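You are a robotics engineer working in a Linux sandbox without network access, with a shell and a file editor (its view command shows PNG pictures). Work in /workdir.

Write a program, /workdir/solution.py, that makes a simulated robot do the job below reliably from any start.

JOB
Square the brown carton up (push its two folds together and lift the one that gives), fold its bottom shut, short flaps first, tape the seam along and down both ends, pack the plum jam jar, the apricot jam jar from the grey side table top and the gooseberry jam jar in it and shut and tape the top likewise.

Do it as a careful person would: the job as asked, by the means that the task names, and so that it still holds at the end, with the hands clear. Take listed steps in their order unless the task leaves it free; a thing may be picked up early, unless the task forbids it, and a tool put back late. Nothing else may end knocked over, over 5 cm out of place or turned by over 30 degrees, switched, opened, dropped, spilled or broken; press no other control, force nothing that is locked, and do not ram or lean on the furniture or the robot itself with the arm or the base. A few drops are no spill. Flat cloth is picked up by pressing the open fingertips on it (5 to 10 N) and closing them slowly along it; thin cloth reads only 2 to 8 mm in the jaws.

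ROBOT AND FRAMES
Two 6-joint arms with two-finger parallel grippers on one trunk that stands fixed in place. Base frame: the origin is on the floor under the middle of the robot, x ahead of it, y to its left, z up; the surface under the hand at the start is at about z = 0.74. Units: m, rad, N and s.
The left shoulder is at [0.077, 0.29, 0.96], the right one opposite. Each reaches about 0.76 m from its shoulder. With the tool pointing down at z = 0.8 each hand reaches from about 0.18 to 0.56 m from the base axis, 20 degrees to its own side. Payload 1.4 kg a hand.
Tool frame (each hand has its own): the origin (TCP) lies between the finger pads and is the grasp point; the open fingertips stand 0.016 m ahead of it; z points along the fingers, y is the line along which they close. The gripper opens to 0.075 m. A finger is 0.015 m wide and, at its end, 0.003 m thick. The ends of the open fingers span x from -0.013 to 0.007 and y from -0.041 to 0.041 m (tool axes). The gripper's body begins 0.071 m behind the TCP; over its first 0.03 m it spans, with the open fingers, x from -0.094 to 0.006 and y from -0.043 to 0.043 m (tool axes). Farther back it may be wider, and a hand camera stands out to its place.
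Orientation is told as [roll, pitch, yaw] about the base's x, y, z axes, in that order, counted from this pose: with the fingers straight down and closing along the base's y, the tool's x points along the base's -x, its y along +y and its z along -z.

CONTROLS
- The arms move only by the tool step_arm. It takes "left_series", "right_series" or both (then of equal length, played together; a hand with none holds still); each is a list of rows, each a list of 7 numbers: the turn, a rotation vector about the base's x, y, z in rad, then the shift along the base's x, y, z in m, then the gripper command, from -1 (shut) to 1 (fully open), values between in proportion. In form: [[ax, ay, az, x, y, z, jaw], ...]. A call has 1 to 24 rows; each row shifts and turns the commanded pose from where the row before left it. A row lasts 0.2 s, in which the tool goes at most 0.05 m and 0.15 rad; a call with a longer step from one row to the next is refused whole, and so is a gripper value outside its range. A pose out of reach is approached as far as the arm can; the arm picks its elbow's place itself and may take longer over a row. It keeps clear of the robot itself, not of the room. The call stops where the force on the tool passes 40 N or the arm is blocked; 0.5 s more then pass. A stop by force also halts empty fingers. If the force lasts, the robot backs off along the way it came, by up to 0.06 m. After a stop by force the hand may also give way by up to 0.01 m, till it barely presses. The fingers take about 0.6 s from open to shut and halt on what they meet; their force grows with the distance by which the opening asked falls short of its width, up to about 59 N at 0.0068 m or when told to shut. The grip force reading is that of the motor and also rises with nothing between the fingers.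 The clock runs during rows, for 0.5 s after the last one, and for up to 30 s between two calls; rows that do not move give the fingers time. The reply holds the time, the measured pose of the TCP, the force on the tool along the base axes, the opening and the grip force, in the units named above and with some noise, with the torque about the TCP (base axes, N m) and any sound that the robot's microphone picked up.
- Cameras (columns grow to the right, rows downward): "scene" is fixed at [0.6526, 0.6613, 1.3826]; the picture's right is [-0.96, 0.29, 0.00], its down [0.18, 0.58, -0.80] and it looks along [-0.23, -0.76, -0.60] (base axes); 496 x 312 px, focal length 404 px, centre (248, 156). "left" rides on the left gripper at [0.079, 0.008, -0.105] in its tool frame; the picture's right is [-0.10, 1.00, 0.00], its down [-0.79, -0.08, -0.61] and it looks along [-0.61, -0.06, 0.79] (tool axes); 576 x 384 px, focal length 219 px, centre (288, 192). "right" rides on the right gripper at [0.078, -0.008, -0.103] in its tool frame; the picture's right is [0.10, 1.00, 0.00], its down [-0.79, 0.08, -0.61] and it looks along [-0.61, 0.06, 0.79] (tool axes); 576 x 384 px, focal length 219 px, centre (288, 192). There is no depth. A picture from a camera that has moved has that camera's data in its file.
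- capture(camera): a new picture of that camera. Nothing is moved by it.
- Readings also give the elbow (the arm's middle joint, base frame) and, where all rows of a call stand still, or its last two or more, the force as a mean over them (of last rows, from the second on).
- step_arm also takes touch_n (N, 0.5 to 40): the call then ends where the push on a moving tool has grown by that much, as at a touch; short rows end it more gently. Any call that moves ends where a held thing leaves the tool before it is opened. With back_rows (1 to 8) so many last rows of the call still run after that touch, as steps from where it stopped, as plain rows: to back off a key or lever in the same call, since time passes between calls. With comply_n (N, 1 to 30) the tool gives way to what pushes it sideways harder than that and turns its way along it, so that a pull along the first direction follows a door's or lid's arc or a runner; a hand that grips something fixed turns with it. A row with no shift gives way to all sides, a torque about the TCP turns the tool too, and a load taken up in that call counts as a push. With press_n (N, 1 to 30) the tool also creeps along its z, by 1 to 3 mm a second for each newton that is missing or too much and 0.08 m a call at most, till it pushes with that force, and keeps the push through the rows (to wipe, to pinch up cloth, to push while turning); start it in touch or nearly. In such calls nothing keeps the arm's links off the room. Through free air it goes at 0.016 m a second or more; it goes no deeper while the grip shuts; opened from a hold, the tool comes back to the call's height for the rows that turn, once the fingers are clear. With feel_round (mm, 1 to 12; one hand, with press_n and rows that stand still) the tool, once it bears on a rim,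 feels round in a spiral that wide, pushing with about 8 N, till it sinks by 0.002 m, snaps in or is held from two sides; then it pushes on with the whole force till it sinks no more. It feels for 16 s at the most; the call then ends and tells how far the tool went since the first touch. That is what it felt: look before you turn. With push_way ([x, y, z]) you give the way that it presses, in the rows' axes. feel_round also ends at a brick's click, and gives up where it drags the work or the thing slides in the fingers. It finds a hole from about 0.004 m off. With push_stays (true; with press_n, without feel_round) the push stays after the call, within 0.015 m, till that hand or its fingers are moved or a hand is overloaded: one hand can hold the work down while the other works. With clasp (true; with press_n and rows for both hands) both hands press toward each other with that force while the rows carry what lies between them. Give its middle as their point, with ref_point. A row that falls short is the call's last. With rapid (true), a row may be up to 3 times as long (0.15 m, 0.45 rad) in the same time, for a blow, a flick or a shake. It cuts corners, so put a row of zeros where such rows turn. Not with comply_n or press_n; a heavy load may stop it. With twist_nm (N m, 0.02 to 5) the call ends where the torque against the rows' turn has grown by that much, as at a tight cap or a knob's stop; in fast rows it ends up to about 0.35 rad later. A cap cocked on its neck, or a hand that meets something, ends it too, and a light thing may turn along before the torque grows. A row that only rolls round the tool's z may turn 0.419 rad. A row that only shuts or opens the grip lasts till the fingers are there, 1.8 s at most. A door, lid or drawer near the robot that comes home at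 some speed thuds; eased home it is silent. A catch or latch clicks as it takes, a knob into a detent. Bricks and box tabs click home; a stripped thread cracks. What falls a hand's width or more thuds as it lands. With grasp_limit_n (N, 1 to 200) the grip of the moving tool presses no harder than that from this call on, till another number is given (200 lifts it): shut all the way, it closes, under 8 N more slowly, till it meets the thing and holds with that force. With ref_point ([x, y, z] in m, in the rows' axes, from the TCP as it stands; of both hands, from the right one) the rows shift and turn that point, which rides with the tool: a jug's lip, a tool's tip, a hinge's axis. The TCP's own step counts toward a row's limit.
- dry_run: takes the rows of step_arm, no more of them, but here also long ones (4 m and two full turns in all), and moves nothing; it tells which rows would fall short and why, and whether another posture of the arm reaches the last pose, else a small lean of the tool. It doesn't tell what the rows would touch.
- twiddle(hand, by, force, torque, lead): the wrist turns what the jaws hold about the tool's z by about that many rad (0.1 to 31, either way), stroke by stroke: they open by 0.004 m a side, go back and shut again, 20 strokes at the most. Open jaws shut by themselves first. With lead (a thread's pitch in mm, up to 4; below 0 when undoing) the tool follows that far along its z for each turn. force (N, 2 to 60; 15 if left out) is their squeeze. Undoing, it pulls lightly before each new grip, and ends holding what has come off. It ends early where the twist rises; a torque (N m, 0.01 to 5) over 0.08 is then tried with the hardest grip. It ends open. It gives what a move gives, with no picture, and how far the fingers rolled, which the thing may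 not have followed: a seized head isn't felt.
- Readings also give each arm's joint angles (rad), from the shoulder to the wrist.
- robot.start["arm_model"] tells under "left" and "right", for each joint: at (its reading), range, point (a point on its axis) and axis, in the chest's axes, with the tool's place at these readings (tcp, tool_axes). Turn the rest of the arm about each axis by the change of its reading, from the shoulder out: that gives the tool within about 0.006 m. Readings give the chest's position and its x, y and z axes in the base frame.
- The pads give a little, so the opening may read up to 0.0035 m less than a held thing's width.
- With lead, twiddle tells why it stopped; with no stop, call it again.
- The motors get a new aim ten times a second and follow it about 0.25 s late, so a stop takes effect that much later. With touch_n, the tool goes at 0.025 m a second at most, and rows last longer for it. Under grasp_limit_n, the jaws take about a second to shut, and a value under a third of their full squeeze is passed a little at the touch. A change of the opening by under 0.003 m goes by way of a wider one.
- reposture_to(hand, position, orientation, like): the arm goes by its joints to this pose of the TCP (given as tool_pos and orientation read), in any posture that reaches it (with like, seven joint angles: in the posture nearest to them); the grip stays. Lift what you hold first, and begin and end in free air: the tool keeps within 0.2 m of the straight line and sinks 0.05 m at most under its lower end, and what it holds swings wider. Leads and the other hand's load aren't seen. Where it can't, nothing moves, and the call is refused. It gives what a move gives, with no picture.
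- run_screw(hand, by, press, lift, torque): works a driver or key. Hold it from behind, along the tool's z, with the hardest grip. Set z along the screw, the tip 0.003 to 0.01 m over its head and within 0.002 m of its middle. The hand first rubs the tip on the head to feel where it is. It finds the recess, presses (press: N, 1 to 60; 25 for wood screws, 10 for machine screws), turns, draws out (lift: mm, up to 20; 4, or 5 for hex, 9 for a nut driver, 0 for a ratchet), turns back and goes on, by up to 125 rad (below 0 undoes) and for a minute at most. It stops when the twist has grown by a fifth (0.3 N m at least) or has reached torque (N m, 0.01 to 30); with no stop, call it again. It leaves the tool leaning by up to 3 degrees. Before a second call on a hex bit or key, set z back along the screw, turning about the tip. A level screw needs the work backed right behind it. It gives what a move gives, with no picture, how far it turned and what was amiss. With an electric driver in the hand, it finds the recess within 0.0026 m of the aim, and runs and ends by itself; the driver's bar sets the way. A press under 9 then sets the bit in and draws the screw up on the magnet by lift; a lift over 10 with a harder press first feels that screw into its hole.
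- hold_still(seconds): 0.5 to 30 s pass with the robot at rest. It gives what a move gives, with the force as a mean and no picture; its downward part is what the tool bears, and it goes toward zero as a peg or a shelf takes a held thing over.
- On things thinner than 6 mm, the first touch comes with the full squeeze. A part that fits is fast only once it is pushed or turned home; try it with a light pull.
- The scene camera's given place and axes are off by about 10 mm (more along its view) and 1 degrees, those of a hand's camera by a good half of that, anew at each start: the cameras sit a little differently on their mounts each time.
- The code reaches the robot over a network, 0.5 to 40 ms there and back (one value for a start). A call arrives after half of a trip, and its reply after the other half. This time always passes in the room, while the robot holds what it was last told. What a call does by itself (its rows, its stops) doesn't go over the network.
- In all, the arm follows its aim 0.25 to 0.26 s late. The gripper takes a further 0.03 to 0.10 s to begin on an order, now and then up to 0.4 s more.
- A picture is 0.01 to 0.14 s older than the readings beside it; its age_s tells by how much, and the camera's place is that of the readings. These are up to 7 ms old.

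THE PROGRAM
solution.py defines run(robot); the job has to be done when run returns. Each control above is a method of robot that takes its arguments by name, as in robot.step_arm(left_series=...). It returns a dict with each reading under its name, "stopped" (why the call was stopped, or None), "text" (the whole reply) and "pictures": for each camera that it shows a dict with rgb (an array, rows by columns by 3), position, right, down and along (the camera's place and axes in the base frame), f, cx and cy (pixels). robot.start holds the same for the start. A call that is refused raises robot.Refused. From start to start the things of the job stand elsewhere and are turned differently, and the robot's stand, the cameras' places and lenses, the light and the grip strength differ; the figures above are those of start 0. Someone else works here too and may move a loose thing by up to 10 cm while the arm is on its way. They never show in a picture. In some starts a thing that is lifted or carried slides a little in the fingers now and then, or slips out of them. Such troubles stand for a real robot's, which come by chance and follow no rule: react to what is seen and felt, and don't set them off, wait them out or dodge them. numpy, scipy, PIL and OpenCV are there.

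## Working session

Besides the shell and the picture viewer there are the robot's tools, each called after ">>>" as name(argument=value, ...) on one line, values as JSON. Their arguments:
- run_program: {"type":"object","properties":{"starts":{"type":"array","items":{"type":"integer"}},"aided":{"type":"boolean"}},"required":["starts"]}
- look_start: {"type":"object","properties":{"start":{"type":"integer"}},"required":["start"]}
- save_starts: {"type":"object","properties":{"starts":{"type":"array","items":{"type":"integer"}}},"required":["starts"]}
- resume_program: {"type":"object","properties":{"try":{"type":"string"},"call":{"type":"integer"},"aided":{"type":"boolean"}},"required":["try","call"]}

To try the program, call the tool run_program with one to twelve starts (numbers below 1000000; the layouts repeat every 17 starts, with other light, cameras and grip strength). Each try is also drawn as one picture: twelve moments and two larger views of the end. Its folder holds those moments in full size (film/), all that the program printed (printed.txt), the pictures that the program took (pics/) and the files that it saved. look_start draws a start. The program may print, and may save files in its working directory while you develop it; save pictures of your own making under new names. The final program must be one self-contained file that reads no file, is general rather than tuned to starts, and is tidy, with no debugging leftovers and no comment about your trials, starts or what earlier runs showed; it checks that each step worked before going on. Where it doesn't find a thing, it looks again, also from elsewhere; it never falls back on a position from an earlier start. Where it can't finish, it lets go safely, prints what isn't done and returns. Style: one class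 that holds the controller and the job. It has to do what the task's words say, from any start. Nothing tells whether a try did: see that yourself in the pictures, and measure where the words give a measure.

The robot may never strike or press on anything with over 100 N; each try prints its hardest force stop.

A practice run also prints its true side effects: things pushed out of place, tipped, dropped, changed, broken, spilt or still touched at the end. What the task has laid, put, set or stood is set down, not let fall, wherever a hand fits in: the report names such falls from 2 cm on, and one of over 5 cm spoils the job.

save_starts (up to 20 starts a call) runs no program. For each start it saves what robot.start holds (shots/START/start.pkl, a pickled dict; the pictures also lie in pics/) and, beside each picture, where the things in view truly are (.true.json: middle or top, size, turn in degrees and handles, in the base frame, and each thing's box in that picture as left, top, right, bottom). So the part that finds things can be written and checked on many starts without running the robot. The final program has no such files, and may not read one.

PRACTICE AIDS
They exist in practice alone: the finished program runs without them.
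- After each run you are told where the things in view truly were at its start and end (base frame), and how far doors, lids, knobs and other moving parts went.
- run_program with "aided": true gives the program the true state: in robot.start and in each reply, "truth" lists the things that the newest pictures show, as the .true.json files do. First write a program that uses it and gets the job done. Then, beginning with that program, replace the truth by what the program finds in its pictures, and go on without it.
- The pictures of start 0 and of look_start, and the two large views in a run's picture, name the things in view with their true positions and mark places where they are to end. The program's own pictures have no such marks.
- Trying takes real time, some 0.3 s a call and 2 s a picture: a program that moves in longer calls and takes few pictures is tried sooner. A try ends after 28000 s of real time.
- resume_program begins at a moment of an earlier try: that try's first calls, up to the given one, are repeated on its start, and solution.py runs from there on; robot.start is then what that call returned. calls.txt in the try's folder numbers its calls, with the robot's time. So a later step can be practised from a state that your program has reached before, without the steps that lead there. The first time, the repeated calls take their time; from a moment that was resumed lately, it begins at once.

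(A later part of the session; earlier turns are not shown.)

View /workdir/v/m.png

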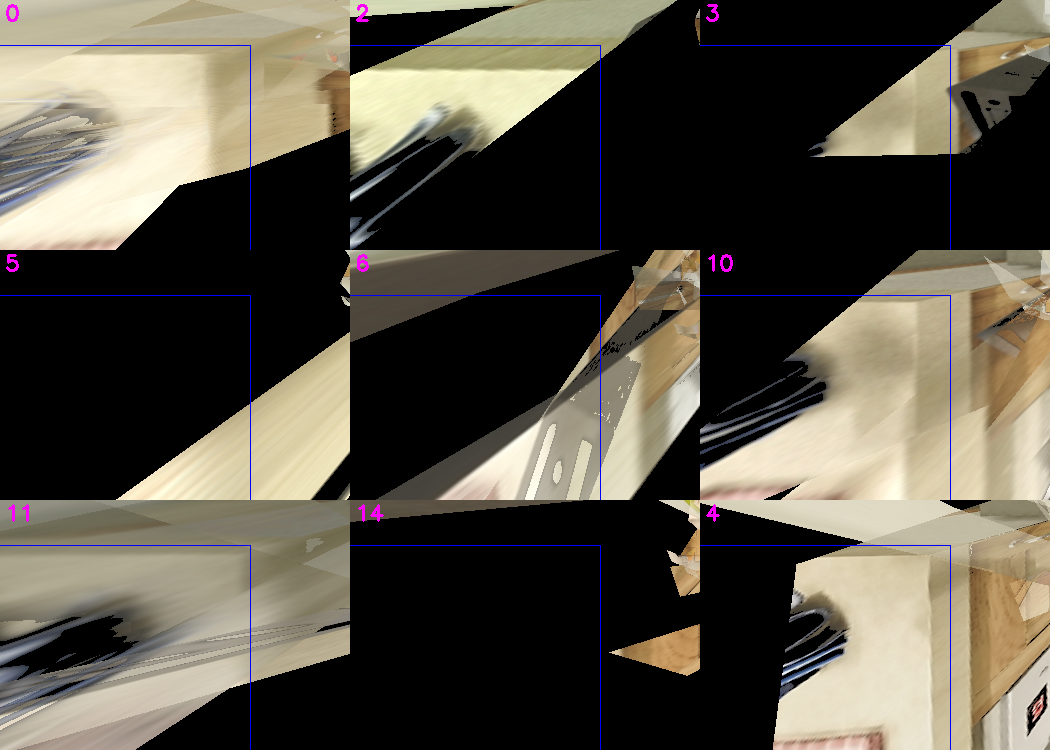

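```bash
cd /workdir; wc -l src/*.py dev.py solution.py; cat solution.py; cat src/b_things.py
```

```text
   224 src/a_geometry.py
   242 src/b_things.py
   466 src/c_motion.py
   213 src/ca_sight.py
   212 src/d_carton.py
   181 src/e_flaps.py
   151 src/f_tape.py
   126 src/g_jars.py
   100 src/h_layout.py
    91 src/k_job.py
   159 dev.py
    16 solution.py
  2181 total
import os; os.environ['OMP_NUM_THREADS']=os.environ['OPENBLAS_NUM_THREADS']='1'
import sys; sys.path.insert(0,'/workdir')
from dev import *
cv2.setNumThreads(1)
def run(robot):
    QUIET[0]=True
    s=Dev(robot)
    try:
        s.persist(s.find_things, lambda: None); s.ck('calibrated')
        s.note_strip(); s.plan_station()
        s.persist(s.ready_gun, s.refind_gun); s.ck('gun')
        s.persist(s.square_up, s.refind_carton, 3); s.ck('squared')
    except Exception as e:
        say('FAIL',repr(e),' '.join('%s:%d'%(x.name,x.lineno) for x in traceback.extract_tb(sys.exc_info()[2])[1:]),'call',s.robot.n)
        for c in ('scene','left','right'): s.look(c)
    say(' '.join(getattr(s,'cks',[])),'cpu %.0f'%time.process_time())


# ---------------------------------------------------------------- the carton

LONG, SHORT, DEEP, CARD, FLAP = 0.2, 0.14, 0.096, 0.004, 0.07
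FLAT, SPRINGBACK = np.radians(2), 0.57
WALLS = ('front', 'left', 'back', 'right')


def carton_panels(opening, flaps=None):
    """Panels by name as (origin, axes, low, high), in the frame of the front wall's outer face:
    x along the wall, y toward the top flaps, z into the carton. Flaps are named by wall and end."""
    rise = SHORT * vec(-np.cos(opening), 0, np.sin(opening))
    corners = [vec(-LONG / 2, 0, CARD), vec(LONG / 2, 0, CARD)]
    corners += [corners[1] + rise, corners[0] + rise]
    panels = {}
    for i, wall in enumerate(WALLS):
        a, b = corners[i], corners[(i + 1) % 4]
        along, half = unit(b - a), np.linalg.norm(b - a) / 2
        inward = vec(-along[2], 0, along[0])
        panels[wall] = ((a + b) / 2, np.column_stack([along, Y, inward]),
                        vec(-half, -DEEP / 2, -CARD), vec(half, DEEP / 2, 0))
        crease, inset = (DEEP / 2 - CARD, 0.004) if i % 2 else (DEEP / 2, 0.003)
        for end, s in (('bottom', -1), ('top', 1)):
            angle = np.asarray((flaps or {}).get((wall, end), 0.0))[..., None]
            out = s * Y * np.cos(angle) + inward * np.sin(angle)
            face = inward * np.cos(angle) - s * Y * np.sin(angle)
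            panels[wall, end] = ((a + b) / 2 + s * crease * Y - inward * CARD / 2, np.stack([along + 0 * out, out, face], -1),
                                 vec(inset - half, 0, -CARD / 2), vec(half - inset, FLAP, CARD / 2))
    return panels


def carton_pieces(opening, flaps):
    """The eight corners of each panel."""
    ends = np.array(list(product((0, 1), repeat=3)))
    return np.array([origin + np.where(ends, high, low) @ axes.T for origin, axes, low, high in carton_panels(opening, flaps).values()])


def flat_marks():
    """Points on the rim and the slots of the flat carton's upper layer, with the outward direction at each."""
    def top(u):
        return 2 * CARD + min(LONG / 2 - u, SHORT) * FLAT
    edges = [((-0.24, -0.044), (-0.24, 0.044), -X, False), ((0.1, -0.042), (0.1, 0.042), X, False)]
    for s in (-1, 1):
        edges += [((-0.235, s * 0.118), (-0.045, s * 0.118), s * Y, False),
                  ((-0.237, s * 0.052), (-0.237, s * 0.116), -X, False),
                  ((0.096, s * 0.052), (0.096, s * 0.11), X, False),
                  ((-0.043, s * 0.052), (-0.043, s * 0.116), X, True),
                  ((-0.036, s * 0.052), (-0.036, s * 0.11), -X, True)]
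    marks = [((u, v, top(u)), outward, slot) for a, b, outward, slot in edges
             for u, v in np.linspace(a, b, int(np.linalg.norm(np.subtract(a, b)) / 0.005))]
    return [np.array(column) for column in zip(*marks)]


# ---------------------------------------------------------------- the tape gun

# The gun's axes: x from the handle to the nose, y toward the roll, z up as it lies.
ROLL, ROLLER, ROLLER_RADIUS = vec(0.035, 0.007, 0), vec(0.142, -0.05, 0), 0.012
GUN_BALLS = np.array([(*(ROLL + 0.028 * heading(a)), 0.031) for a in np.arange(6) * np.pi / 3]
                     + [(*(ROLLER + z * UP), 0.014) for z in (-0.016, 0.016)] + [(0.11, -0.04, 0, 0.026)]
                     + [(x, -0.018, 0, 0.019) for x in (-0.138, -0.11, -0.08, -0.05)])
GUN_GRIP, GUN_IN_TOOL = vec(-0.042, -0.018, -0.006), np.diag([1.0, -1, -1])
GUN_LEVEL = TABLE + 0.029
RED_PARTS = (disc(ROLL + 0.025 * UP, 0.037), np.transpose(grid((-0.152, -0.028), (-0.029, -0.007), (-0.016, 0.016))))


def gun_distance(Q):
    return np.minimum.reduce([post_distance(Q, ROLL, 0.055, 0.029), box_distance(Q, vec(-0.153, -0.03, -0.03), vec(0, -0.006, 0.019)),
                              box_distance(Q, vec(0.08, -0.062, -0.03), vec(0.154, -0.02, 0.027))])


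# ---------------------------------------------------------------- the leaflet

# Its axes: x along its foot, y away from the robot, z up, from the middle of its foot.
LEAFLET_WIDTH, LEAFLET_RISE = 0.42, vec(0, 0.161, 0.265)

DRAWINGS = np.array([(x, *(s * unit(LEAFLET_RISE))[1:]) for x0, s0, w, h in (
    (-0.157, 0.197, 0.032, 0.015), (-0.055, 0.198, 0.034, 0.008), (0.15, 0.246, 0.024, 0.008), (-0.052, 0.094, 0.022, 0.007),
    (0.049, 0.076, 0.035, 0.017), (0.151, 0.07, 0.038, 0.025)) for x, s in product(x0 + vec(-w, 0, w), s0 + vec(-h, h))])
PAPER = np.array([(x, *(s * unit(LEAFLET_RISE))[1:]) for x, s in product(np.linspace(-0.2, 0.2, 9), (0.016, 0.137, 0.284))])


def counter_distance(Q):
    """Distance from the room off the table's near edge and left of the leaflet, where higher furniture may stand.
    Q counts from the point of the edge that lies before the leaflet."""
    return box_distance(Q, vec(-2, -2, -1), vec(-0.4, 0.01, 0.168))


def leaflet_distance(Q):
    """Distance from the leaflet with its stand, and from the wall behind."""
    board = np.maximum.reduce([np.abs(Q[..., 0]) - LEAFLET_WIDTH / 2, Q[..., 2] - LEAFLET_RISE[2], Q @ unit(np.cross(X, LEAFLET_RISE))])
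    return np.minimum(board, 0.2 - Q[..., 1])


# ---------------------------------------------------------------- the jars

JARS = ('plum', 'apricot', 'gooseberry')
JAR_RADIUS, LID_RADIUS, JAR_HEIGHT = 0.0255, 0.024, 0.062

# Ways to hold a jar: the lean of the fingers, the height of the grip and how far it is short of the middle.
HOLDS = ((0.0, 0.045, 0), (0.4, 0.043, 0), (0.7, 0.04, 0), (0.9, 0.04, 0), (1.05, 0.045, 0.002),
         (1.15, 0.055, 0.005), (1.15, 0.055, 0.012), (1.15, 0.055, 0.019))

# Places in the carton, in the order of packing: along the seam, across it, and the way the hand's camera points.
# They leave one end free, so that its flap can be folded deep.
SLOTS = ((0.068, 0.014, 0.0), (0.0, 0.014, 0.0), (0.041, -0.04, np.pi / 2))


# ---------------------------------------------------------------- pictures

# Colours against a picture's own grey: the range of hue (degrees) and the least strength.
COLOURS = {'card': (35, 72, 0.22), 'tape': (50, 76, 0.66), 'red': (-6, 22, 0.42), 'lid': (73, 87, 0.33),
           'plum': (-45, -8, 0.22), 'apricot': (33, 72, 0.6), 'gooseberry': (89, 110, 0.3)}


def coloured(view):
    """The view with each pixel's warmth, grey level, hue and strength of colour."""
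    rgb = cv2.GaussianBlur(view['rgb'].astype(np.float32), (0, 0), 0.5)
    tint = -np.diff(np.log(rgb + 4), axis=2)
    pale = (rgb.min(2) > 80) & (rgb.max(2) < 250) & (np.abs(tint) < (0.15, 0.3)).all(2)
    tint -= np.median(tint[pale], 0) if pale.any() else 0
    return {**view, 'warm': rgb[..., 0] - rgb[..., 2], 'grey': rgb.mean(2), 'strength': np.hypot(tint[..., 0], tint[..., 1]),
            'hue': np.degrees(bearing(tint)), 'evidence': {}}


def evidence(view, colour):
    """For each pixel: 1 where it has the colour, -1 where it is pale, 0 where something else may hide the colour."""
    if colour not in view['evidence']:
        low, high, least = COLOURS[colour]
        strong = np.clip((view['strength'] - least) / 0.08 + 0.5, 0, 1) * (view['hue'] > low) * (view['hue'] < high) * (view['grey'] > 28)
        pale = np.clip((0.22 - view['strength']) / 0.08 + 0.5, 0, 1) * np.clip((view['grey'] - 80) / 40, 0, 1)
        jam = sum(np.maximum(evidence(view, name), 0) for name in JARS) if colour == 'lid' else 0
        pixels = np.dstack(np.meshgrid(*(np.arange(n) + 0.5 for n in strong.shape[::-1])))
        view['evidence'][colour] = ((strong - pale - jam) * in_sight(view, pixels, 1)).astype(np.float32)
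    return view['evidence'][colour]


def votes(view, colour, P):
    """The mean evidence for a colour at sets of points."""
    image = evidence(view, colour)
    columns, rows = np.moveaxis(np.clip(project(view, P), 0, np.subtract(image.shape[::-1], 1)).astype(int), -1, 0)
    return image[rows, columns].mean(-1)


def outline(view, pieces):
    """A mask of where some convex pieces, each given by its corners, show in a view."""
    mask = np.zeros(view['rgb'].shape[:2], np.uint8)
    for corners in pieces:
        pixels = project(view, corners) - 0.5
        if np.abs(pixels).max() < 2000:
            cv2.fillConvexPoly(mask, cv2.convexHull(np.int32(pixels * 16)), 1, cv2.LINE_8, 4)
    return mask


def covered(views, colour, pieces):
    """The evidence for a colour within the outline of some pieces."""
    masks = [outline(view, pieces) for view in views]
    return sum(cv2.mean(evidence(view, colour), mask)[0] * cv2.countNonZero(mask) for view, mask in zip(views, masks))


def agreement(views, colour, pieces):
    """The share of the telling pixels within the outline of some pieces that have the colour; 0 if there are few."""
    values = np.concatenate([evidence(view, colour)[outline(view, pieces) > 0] for view in views])
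    return values[values > 0].sum() / (np.abs(values).sum() + 0.02 * len(values) + 3)


def project(view, P):
    d = (P - view['place']) @ view['axes']
    return d[..., :2] / np.maximum(d[..., 2:], 1e-3) * view['f'] + view['centre']


def rays(view, pixels):
    d = (np.asarray(pixels, float) - view['centre']) / view['f']
    return np.concatenate([d, np.ones(d.shape[:-1] + (1,))], -1) @ view['axes'].T


def onto_level(view, pixels, height):
    d = rays(view, pixels)
    return view['place'] + d * (height - view['place'][2]) / np.minimum(d[..., 2:], -1e-6)


def sample(image, pixels):
    return map_coordinates(image, [pixels[..., 1] - 0.5, pixels[..., 0] - 0.5], order=1, mode='nearest')


def in_sight(view, pixels, border=4):
    """Which pixels lie in the picture and are not covered by the camera's own hand."""
    u, v = pixels[..., 0], pixels[..., 1]
    columns, rows = 2 * view['centre']
    seen = (u > border) & (u < columns - border) & (v > border) & (v < rows - border)
    if view['name'] in HANDS:
        spread = np.abs(u - 288) - view['width'] * 750
        seen &= ~((v > 148) & (spread < np.minimum(12 + (v - 148) * 0.85, 115))
                  & ((spread > -14 - (v - 148) * 0.1) | (v > 240)))
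    return seen


def edge_normals(view, P, along, outward):
    """Pixels of points on edges, and the unit normals there that point the outward way."""
    pixels = project(view, P)
    normals = unit(project(view, P + 1e-3 * along) - pixels)[:, ::-1] * (-1, 1)
    return pixels, normals * np.sign(np.sum((project(view, P + 1e-3 * outward) - pixels) * normals, 1))[:, None]


def steepest_drop(image, pixels, normals, reach):
    """Where along each normal the image falls most within reach, and by how much."""
    steps = np.arange(-reach - 1.25, reach + 1.26, 0.25)
    profile = sample(image, pixels[:, None] + steps[:, None] * normals[:, None])
    drop = profile[:, :-8] - profile[:, 8:]
    i, k = np.arange(len(drop)), drop[:, 1:-1].argmax(1) + 1
    bend = np.maximum(2 * drop[i, k] - drop[i, k + 1] - drop[i, k - 1], 1e-6)
    shift = steps[k + 4] + np.clip(0.125 * (drop[i, k + 1] - drop[i, k - 1]) / bend, -0.2, 0.2)
    return pixels + shift[:, None] * normals, drop[i, k]


def softened(residuals, scale):
    """Residuals whose squares grow only slowly beyond scale, so that strays count little."""
    return np.sign(residuals) * np.sqrt(np.log1p((residuals / scale) ** 2))


def fingertip_pixels(views):
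    """The two open fingertips, from pictures in which only the background changes."""
    grey = np.percentile([v['rgb'][125:215, 190:386].astype(np.float32).mean(2) for v in views], 70, axis=0)
    grey = cv2.resize(grey, None, fx=8, fy=8, interpolation=cv2.INTER_CUBIC)
    tips = []
    for left in (0, 98):
        part = grey[:, left * 8:(left + 98) * 8]
        level = (np.percentile(part[-100:], 20) + np.median(part[:160])) / 2
        for _ in range(2):
            labels = cv2.connectedComponents((part < level).astype(np.uint8))[1]
            if not labels[-1].any():
                return None
            rows, columns = np.nonzero(labels == np.bincount(labels[-1][labels[-1] > 0]).argmax())
            row = rows.min()
            column = columns[rows < row + 16].mean()
            if row < 40 or not 30 < column < 750:
                return None
            c = int(column)
            level = (np.percentile(part[row + 30:row + 70, c - 20:c + 20], 10)
                     + np.median(part[row - 40:row - 16, c - 30:c + 30])) / 2
        tips.append((190 + left + (column + 0.5) / 8, 125 + row / 8))
    return np.array(tips)
```

```bash
cd /workdir; cat src/h_layout.py src/g_jars.py src/k_job.py
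```

```text
    # ------------------------------------------------------------ making room

    def note_leaflet(self, foot, axes):
        self.leaflet = foot, axes
        self.obstacles['leaflet'] = lambda P: leaflet_distance((P - foot) @ axes)
        self.note_edge(foot - 0.3 * axes[:, 1], axes)

    def note_edge(self, origin, axes):
        self.edge = origin, axes
        self.obstacles['counter'] = lambda P: counter_distance((P - origin) @ axes)

    def flat_outline(self):
        return self.origin + np.transpose(grid(np.linspace(-0.24, 0.1, 5), np.linspace(-0.118, 0.118, 3), [0.01])) @ self.axes.T

    def note_strip(self):
        """The part of the table that is sure to be there: about where the things lie, from its edge to the leaflet's foot."""
        origin, axes = self.edge
        carton = disc(self.at(-0.07, 0, 0), DEEP / 2 + FLAP)
        things = ((np.vstack([carton, *self.jars.values(), self.gun[0]]) - origin) @ axes)[:, :2]
        low = np.maximum(things.min(0) - (0.25, 0.04), (-1, 0.003))
        self.strip = origin, axes, low, vec(things[:, 0].max() + 0.07, (self.leaflet[0] - origin) @ axes[:, 1] + 0.03)

    def inside_strip(self, P):
        foot, axes, low, high = self.strip
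        return -box_distance(((P - foot) @ axes)[..., :2], low, high)

    def plan_station(self):
        """Where both hands can work on the standing carton: at the right arm's best reach, its seam toward the left
        shoulder, well on the table and with room for the gun before the leaflet."""
        angles = np.radians(np.arange(15, 43))
        spots = (shoulder('right') + 0.42 * np.array([heading(a) for a in angles])) * (1, 1, 0) + TABLE * UP
        ways = unit((shoulder('left') - spots) * (1, 1, 0))
        inside = self.inside_strip(spots + LONG / 2 * ways)
        room = self.obstacles['leaflet'](spots - 0.25 * ways + 0.16 * UP)
        i = np.argmin(np.abs(angles - 0.5) + 10 * np.maximum(0.015 - inside, 0) + 10 * np.maximum(0.04 - room, 0))
        self.station = spots[i], bearing(ways[i]); print('station',np.degrees(angles[i]),f(spots[i],3),'inside %.3f room %.3f'%(inside[i],room[i]))

    def off_station(self, P):
        """Level distance from the place of the standing carton."""
        half = vec(LONG, SHORT) / 2
        return box_distance(((P - self.station[0]) @ turn(self.station[1] * UP))[..., :2], -half, half)

    def plan_flat(self):
        """The shift that brings the flat carton far enough from the trunk to be squared and stood up."""
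        x, y = grid(np.arange(-0.1, 0.31, 0.01), np.arange(-0.2, 0.21, 0.01))
        by = np.column_stack([x, y, 0 * x])
        place, outline = self.origin + by, self.flat_outline() + by[:, None]
        room = np.minimum(self.obstacles['leaflet'](outline) - 0.03, self.obstacles['gun'](outline) - 0.01).min(1)
        room = np.minimum(room, self.obstacles['gun'](outline[:, 1]) - 0.06)
        overhang = np.minimum(self.inside_strip(self.flat_outline()).min(), 0) - self.inside_strip(outline).min(1)
        beyond = np.max([np.linalg.norm((place - shoulder(h))[:, :2], axis=1) for h in HANDS], 0) - 0.7
        cost = (np.hypot(x, y) + 4 * np.maximum(np.maximum(0.465 - place[:, 0], 0.305 - outline[:, 1, 0]), 0) + 4 * np.maximum(beyond, 0)
                + 20 * np.maximum(-room, 0) + 20 * np.maximum(overhang, 0))
        return by[cost.argmin()]

    def clear_jars(self, by):
        """Stand the jars aside that are where the carton will be dragged, squared or worked on."""
        zones = [(self.origin + share * by, self.axes, vec(-0.24, -0.118), vec(0.1, 0.118)) for share in (0, 0.5)]
        zones += [(self.origin + by, self.axes, vec(-0.32, -0.14), vec(0.17, 0.14))]
        zones += [(self.station[0], turn(self.station[1] * UP), vec(-0.25, -0.19), vec(0.25, 0.15))]

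        def room(P):
            return np.min([box_distance(((P - origin) @ axes)[..., :2], low, high) for origin, axes, low, high in zones], 0)

        def plan(name):
            spots = self.free_spots(name)
            tight = np.min([distance(spots + 0.03 * UP) for other, distance in self.obstacles.items() if other != name], 0)
            far, aside = np.linalg.norm(spots - self.jars[name], axis=1), room(spots) > 0.045
            costs = 3 * far - 10 * np.minimum(tight, 0.075) + ~aside * 2
            handing = (np.linalg.norm(spots - shoulder('left'), axis=1) < 0.65) & (far > 0.05)
            good = aside | handing & (not any(self.plan_take('left', name, hold)[1] for hold in HOLDS[:4]))
            return self.plan_move(name, spots[good], costs[good])

        for _ in range(14):
            in_way = sorted((name for name in JARS if room(self.jars[name]) < 0.03),
                            key=lambda name: -np.linalg.norm(self.jars[name] - shoulder('left')))
            move = next(filter(None, map(plan, in_way)), None)
            if move is None:
                break
            try:
                self.move_jar(*move)
            except Unfinished as trouble:
                print(f'Trying again: {trouble}.'); self.trouble(trouble)
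                self.recover()
                self.refind_jar(*move[:2])
        del zones[3]
        if min(room(foot) for foot in self.jars.values()) < 0:
            raise Unfinished('the jars could not be cleared away')

    def place_flat(self):
        for _ in range(4):
            by = self.plan_flat()
            self.clear_jars(by)
            if np.linalg.norm(by) < 0.025:
                return
            self.drag('carton', self.at(0.02, 0, 0.01), by + 0.008 * unit(by), 0.0, 4.0, 0.075)
            self.origin = self.origin + by
            self.refind_carton()
        raise Unfinished('the flat carton could not be dragged into reach')

    # ------------------------------------------------------------ the jars

    def note_jar(self, name, foot):
        self.jars[name] = foot
        self.obstacles[name] = lambda P: post_distance(P, foot, JAR_RADIUS, foot[2] + JAR_HEIGHT)

    def jar_grips(self, hand, feet, hold):
        """Poses over and round jars at some feet, with level jaws: the number of the foot, places, axes and cost."""
        tilt, height, short = hold
        k, askew = grid(np.arange(len(feet)), np.arange(-0.9, 0.91, 0.3) * (1 if tilt else 2))
        R = leaning(bearing(feet[k] - shoulder(hand)) + askew, tilt, 0)
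        p = feet[k] - short * np.cross(R[:, :, 1], UP)
        return k, p[:, None] + (height + vec(0.055, 0))[:, None] * UP, R[:, None], 0.2 * np.abs(askew)

    def plan_take(self, hand, name, hold):
        _, p, R, cost = self.jar_grips(hand, self.jars[name][None], hold)
        score, i = self.best(hand, p, R, cost, 0.075, 0.012, ignore=[name, 'arm'])
        return score, None if i is None else (p[i], R[i, 0])

    def take_jar(self, hand, name, hold):
        """Go for a jar, make sure from above that it still stands there, and lift it."""
        for _ in range(3):
            take = self.plan_take(hand, name, hold)[1]
            if take is None:
                break
            self.travel(hand, take[0][0], take[1], jaw=1.0)
            if self.refind_jar(name, hand) < 0.012:
                break
        take = self.plan_take(hand, name, hold)[1]
        if take is None:
            raise Slipped(f'the {name} jar has been moved')
        (above, around), R = take
        self.travel(hand, above, R)
        self.go(**{hand: [(around, R)]}, step=0.012)
        self.settle(hand, within=0.002)
        self.stay(5, jaws={hand: -1.0}); self.show(hand)
        if abs(self.width(hand) - 0.05) > 0.005:
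            raise Slipped(f'the fingers missed the {name} jar')
        foot = (self.jars[name] - around) @ R
        middle = foot + JAR_HEIGHT / 2 * R[2]
        self.take_up(hand, name, 1.0, middle, foot, (*middle, 0.036))
        self.go(**{hand: [(above, R)]}, step=0.012); self.show(hand)

    def plan_move(self, name, spots, costs):
        """The best way to stand a jar on one of some spots, or None."""
        plans = []
        for hand, hold in product(HANDS, HOLDS):
            score, take = self.plan_take(hand, name, hold)
            if take and len(spots):
                k, p, R, cost = self.jar_grips(hand, spots, hold)
                more, i = self.best(hand, p, R, cost + costs[k], 0.075, ignore=[name, 'arm'])
                if i is not None:
                    plans.append((score + more - 0.3 * hold[0] - 60 * hold[2], (name, hand, hold, spots[k[i]], p[i], R[i, 0])))
        return max(plans, key=lambda plan: plan[0], default=(0, None))[1]

    def move_jar(self, name, hand, hold, spot, places, R):
        above, around = places; print('move',name,hand,hold,f(self.jars[name],3),f(spot,3),'L',f((spot-self.leaflet[0])@self.leaflet[1],2))
        self.park(OTHER[hand])
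        self.take_jar(hand, name, hold)
        self.travel(hand, above, R)
        self.go(**{hand: [(around, R)]}, step=0.008)
        self.release(hand, 0.075)
        self.note_jar(name, spot)
        self.go(**{hand: [(above, R)]})
        self.refind_jar(name, hand)

    def free_spots(self, name):
        """Places on the table where a jar has room."""
        origin, axes, low, high = self.strip
        spots = origin + np.transpose(grid(*(np.arange(a + 0.04, b - 0.03, 0.025) for a, b in zip(low, high)), [0.0])) @ axes.T
        middles = spots + 0.03 * UP
        room = [distance(middles) for other, distance in self.obstacles.items() if other != name] + [self.carton_distance(middles)]
        return spots[np.min(room, 0) > 0.055]

    def plan_packing(self, slot):
        """How high to hold a jar, and poses that take it over the flaps and down into its slot."""
        (top, way), (along, aside, facing) = self.seam(), slot
        across = np.cross(way, UP)
        foot = vec(*top[:2], TABLE + 2 * CARD) + along * way + aside * across
        inside = foot + 0.3 * (vec(*top[:2], foot[2]) + 0.02 * way - foot)
        height, ease, askew = grid((0.056, 0.061, 0.066), (0.1, 0.2, 0.3), (-0.1, 0, 0.1))
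        feet = np.array([inside + 0.177 * UP, inside + 0.13 * UP, inside + 0.09 * UP, foot + 0.045 * UP, foot])
        R = frame(-UP, x=turn((facing + askew)[:, None] * UP) @ way)[:, None]
        R = eased('right', feet, R, (ease[:, None] * vec(1, 0.4, 0, 0, 0))[..., None])
        p = feet + height[:, None, None] * R[..., 2] * -1
        i = self.choose('the inside of the carton', 'right', p, R, 30 * height + ease + np.abs(askew), 0.06, 0.008, ignore=['arm'])
        return height[i], list(zip(p[i], R[i])), foot

    def in_reach(self, name):
        return any(self.plan_take(hand, name, hold)[1] for hand, hold in product(HANDS, HOLDS))

    def fetch_jar(self, name):
        """Stand a jar where the right hand can take it from straight above; first those that bar the way to it."""
        for other in sorted(set(JARS) & set(self.obstacles), key=lambda other: np.linalg.norm(self.jars[other] - self.jars[name])):
            if other != name and not self.in_reach(name) and self.in_reach(other):
                self.fetch_jar(other)
        spots = self.free_spots(name)
        reach = np.linalg.norm((spots - shoulder('right'))[:, :2], axis=1)
        spots = spots[(reach > 0.28) & (reach < 0.47)]
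        tight = np.min([distance(spots + 0.03 * UP) for distance in (*self.obstacles.values(), self.carton_distance)], 0)
        plan = self.plan_move(name, spots, np.linalg.norm(spots - self.jars[name], axis=1) - 12 * np.minimum(tight, 0.1))
        if plan is None:
            raise Unfinished(f'the {name} jar is out of reach')
        self.move_jar(*plan)

    def pack_jar(self, name, slot):
        height, path, foot = self.plan_packing(slot); print('pack',name,height)
        if np.linalg.norm((self.jars[name] - foot)[:2]) < 0.015:
            del self.obstacles[name]
            return
        if self.plan_take('right', name, (0.0, height, 0))[1] is None:
            self.fetch_jar(name)
        self.park('left')
        self.take_jar('right', name, (0.0, height, 0))
        self.travel('right', *path[0])
        self.settle('right', within=0.002)
        self.go(right=path[1:-1], step=0.01)
        self.settle('right', within=0.0015); self.show('right')
        self.go(right=path[-1:], step=0.007)
        if abs(self.width('right') - 0.05) > 0.005:
            raise Slipped(f'the {self.let_go("right")} slipped out of the fingers')
        self.release('right', 0.06)
        self.jars[name] = foot
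        del self.obstacles[name]
        self.go(right=path[-2:0:-1], step=0.015)

    # ------------------------------------------------------------ the job

    def nearer(self, point):
        return min(HANDS, key=lambda hand: np.linalg.norm(self.aimed(hand)[0] - point))

    def recover(self, hands=HANDS):
        """Get clear after a step that failed, and set down what is held."""
        for hand in hands:
            if self.held[hand] and self.held[hand]['name'] == 'carton':
                self.let_go(hand)
            self.withdraw(hand)
        for hand in hands:
            if self.held[hand]:
                self.put_back(hand)

    def persist(self, step, look, tries=3, hands=HANDS):
        """Do a step. If it fails, get clear, look at how things are now and do it again."""
        for attempt in range(tries):
            try:
                if attempt:
                    self.recover(hands)
                    look()
                return step()
            except Unfinished as trouble:
                if attempt == tries - 1:
                    raise
                print(f'Trying again: {trouble}.'); self.trouble(trouble)

    def stand_at_station(self, end):
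        """Stand the carton with one end up where both hands can work on it."""
        for _ in range(5):
            upright = self.axes[2, 1] * (1 if end == 'top' else -1)
            askew = (bearing(self.axes[:, 0]) - self.station[1] + np.pi / 2) % np.pi - np.pi / 2
            if upright > 0.9 and np.linalg.norm((self.middle() - self.station[0])[:2]) < 0.012 and abs(askew) < 0.06:
                return
            if upright < -0.9:
                self.turn_over()
            else:
                self.carry_carton(end, *self.station)
            self.refind_carton()
        raise Unfinished(f'the carton could not be stood {end} up')

    def shut_and_tape(self, packed):
        """Fold the upper flaps, short ones first, and tape the seam. Over the jars only one short flap can be folded deep."""
        short, long = self.upper_flaps()
        upright = max(self.flaps.get(name, 0) for name in long.values()) < 0.45
        if upright:
            self.fold_short()
            self.refind_carton(); self.ck('short')
            for hand in ('right',) if packed else ('right', 'left'):
                self.park('left')
                self.overfold(short[hand])
                self.refind_carton()
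        self.persist(self.ready_gun, self.refind_gun); self.ck('overfolded')
        self.fold_long(short['left'] if packed and upright else None)
        self.refind_carton(('right', 'right')); self.ck('long')
        self.persist(self.take_gun, self.ready_gun, hands=('right',))
        self.tape_seam()
        self.put_back('right')
        self.check_tape(); self.ck('taped')

    def pack(self, name, slot):
        def look():
            self.refind_jar(name, self.nearer(self.jars[name]))
            self.refind_carton()

        self.persist(lambda: self.pack_jar(name, slot), look, 6)

    def work(self, stage=0):
        if stage < 0:
            self.persist(self.find_things, lambda: None); self.ck('calibrated')
        if stage < 1:
            self.note_strip()
            self.plan_station()
            self.persist(self.ready_gun, self.refind_gun); self.ck('gun')
        if stage < 2:
            self.persist(self.square_up, self.refind_carton, 6); self.ck('squared')
        if stage < 3:
            self.persist(lambda: self.stand_at_station('bottom'), self.refind_carton, 4); self.ck('standing')
        if stage < 4:
            self.persist(lambda: self.shut_and_tape(False), self.refind_carton, 4)
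        if stage < 5:
            self.persist(lambda: self.stand_at_station('top'), self.refind_carton, 4); self.ck('flipped')
        if stage < 6:
            for name, slot in zip(JARS, SLOTS):
                self.pack(name, slot)
            self.refind_carton(); self.ck('packed')
        self.persist(lambda: self.shut_and_tape(True), self.refind_carton, 4)
        for hand in HANDS:
            self.park(hand)
```

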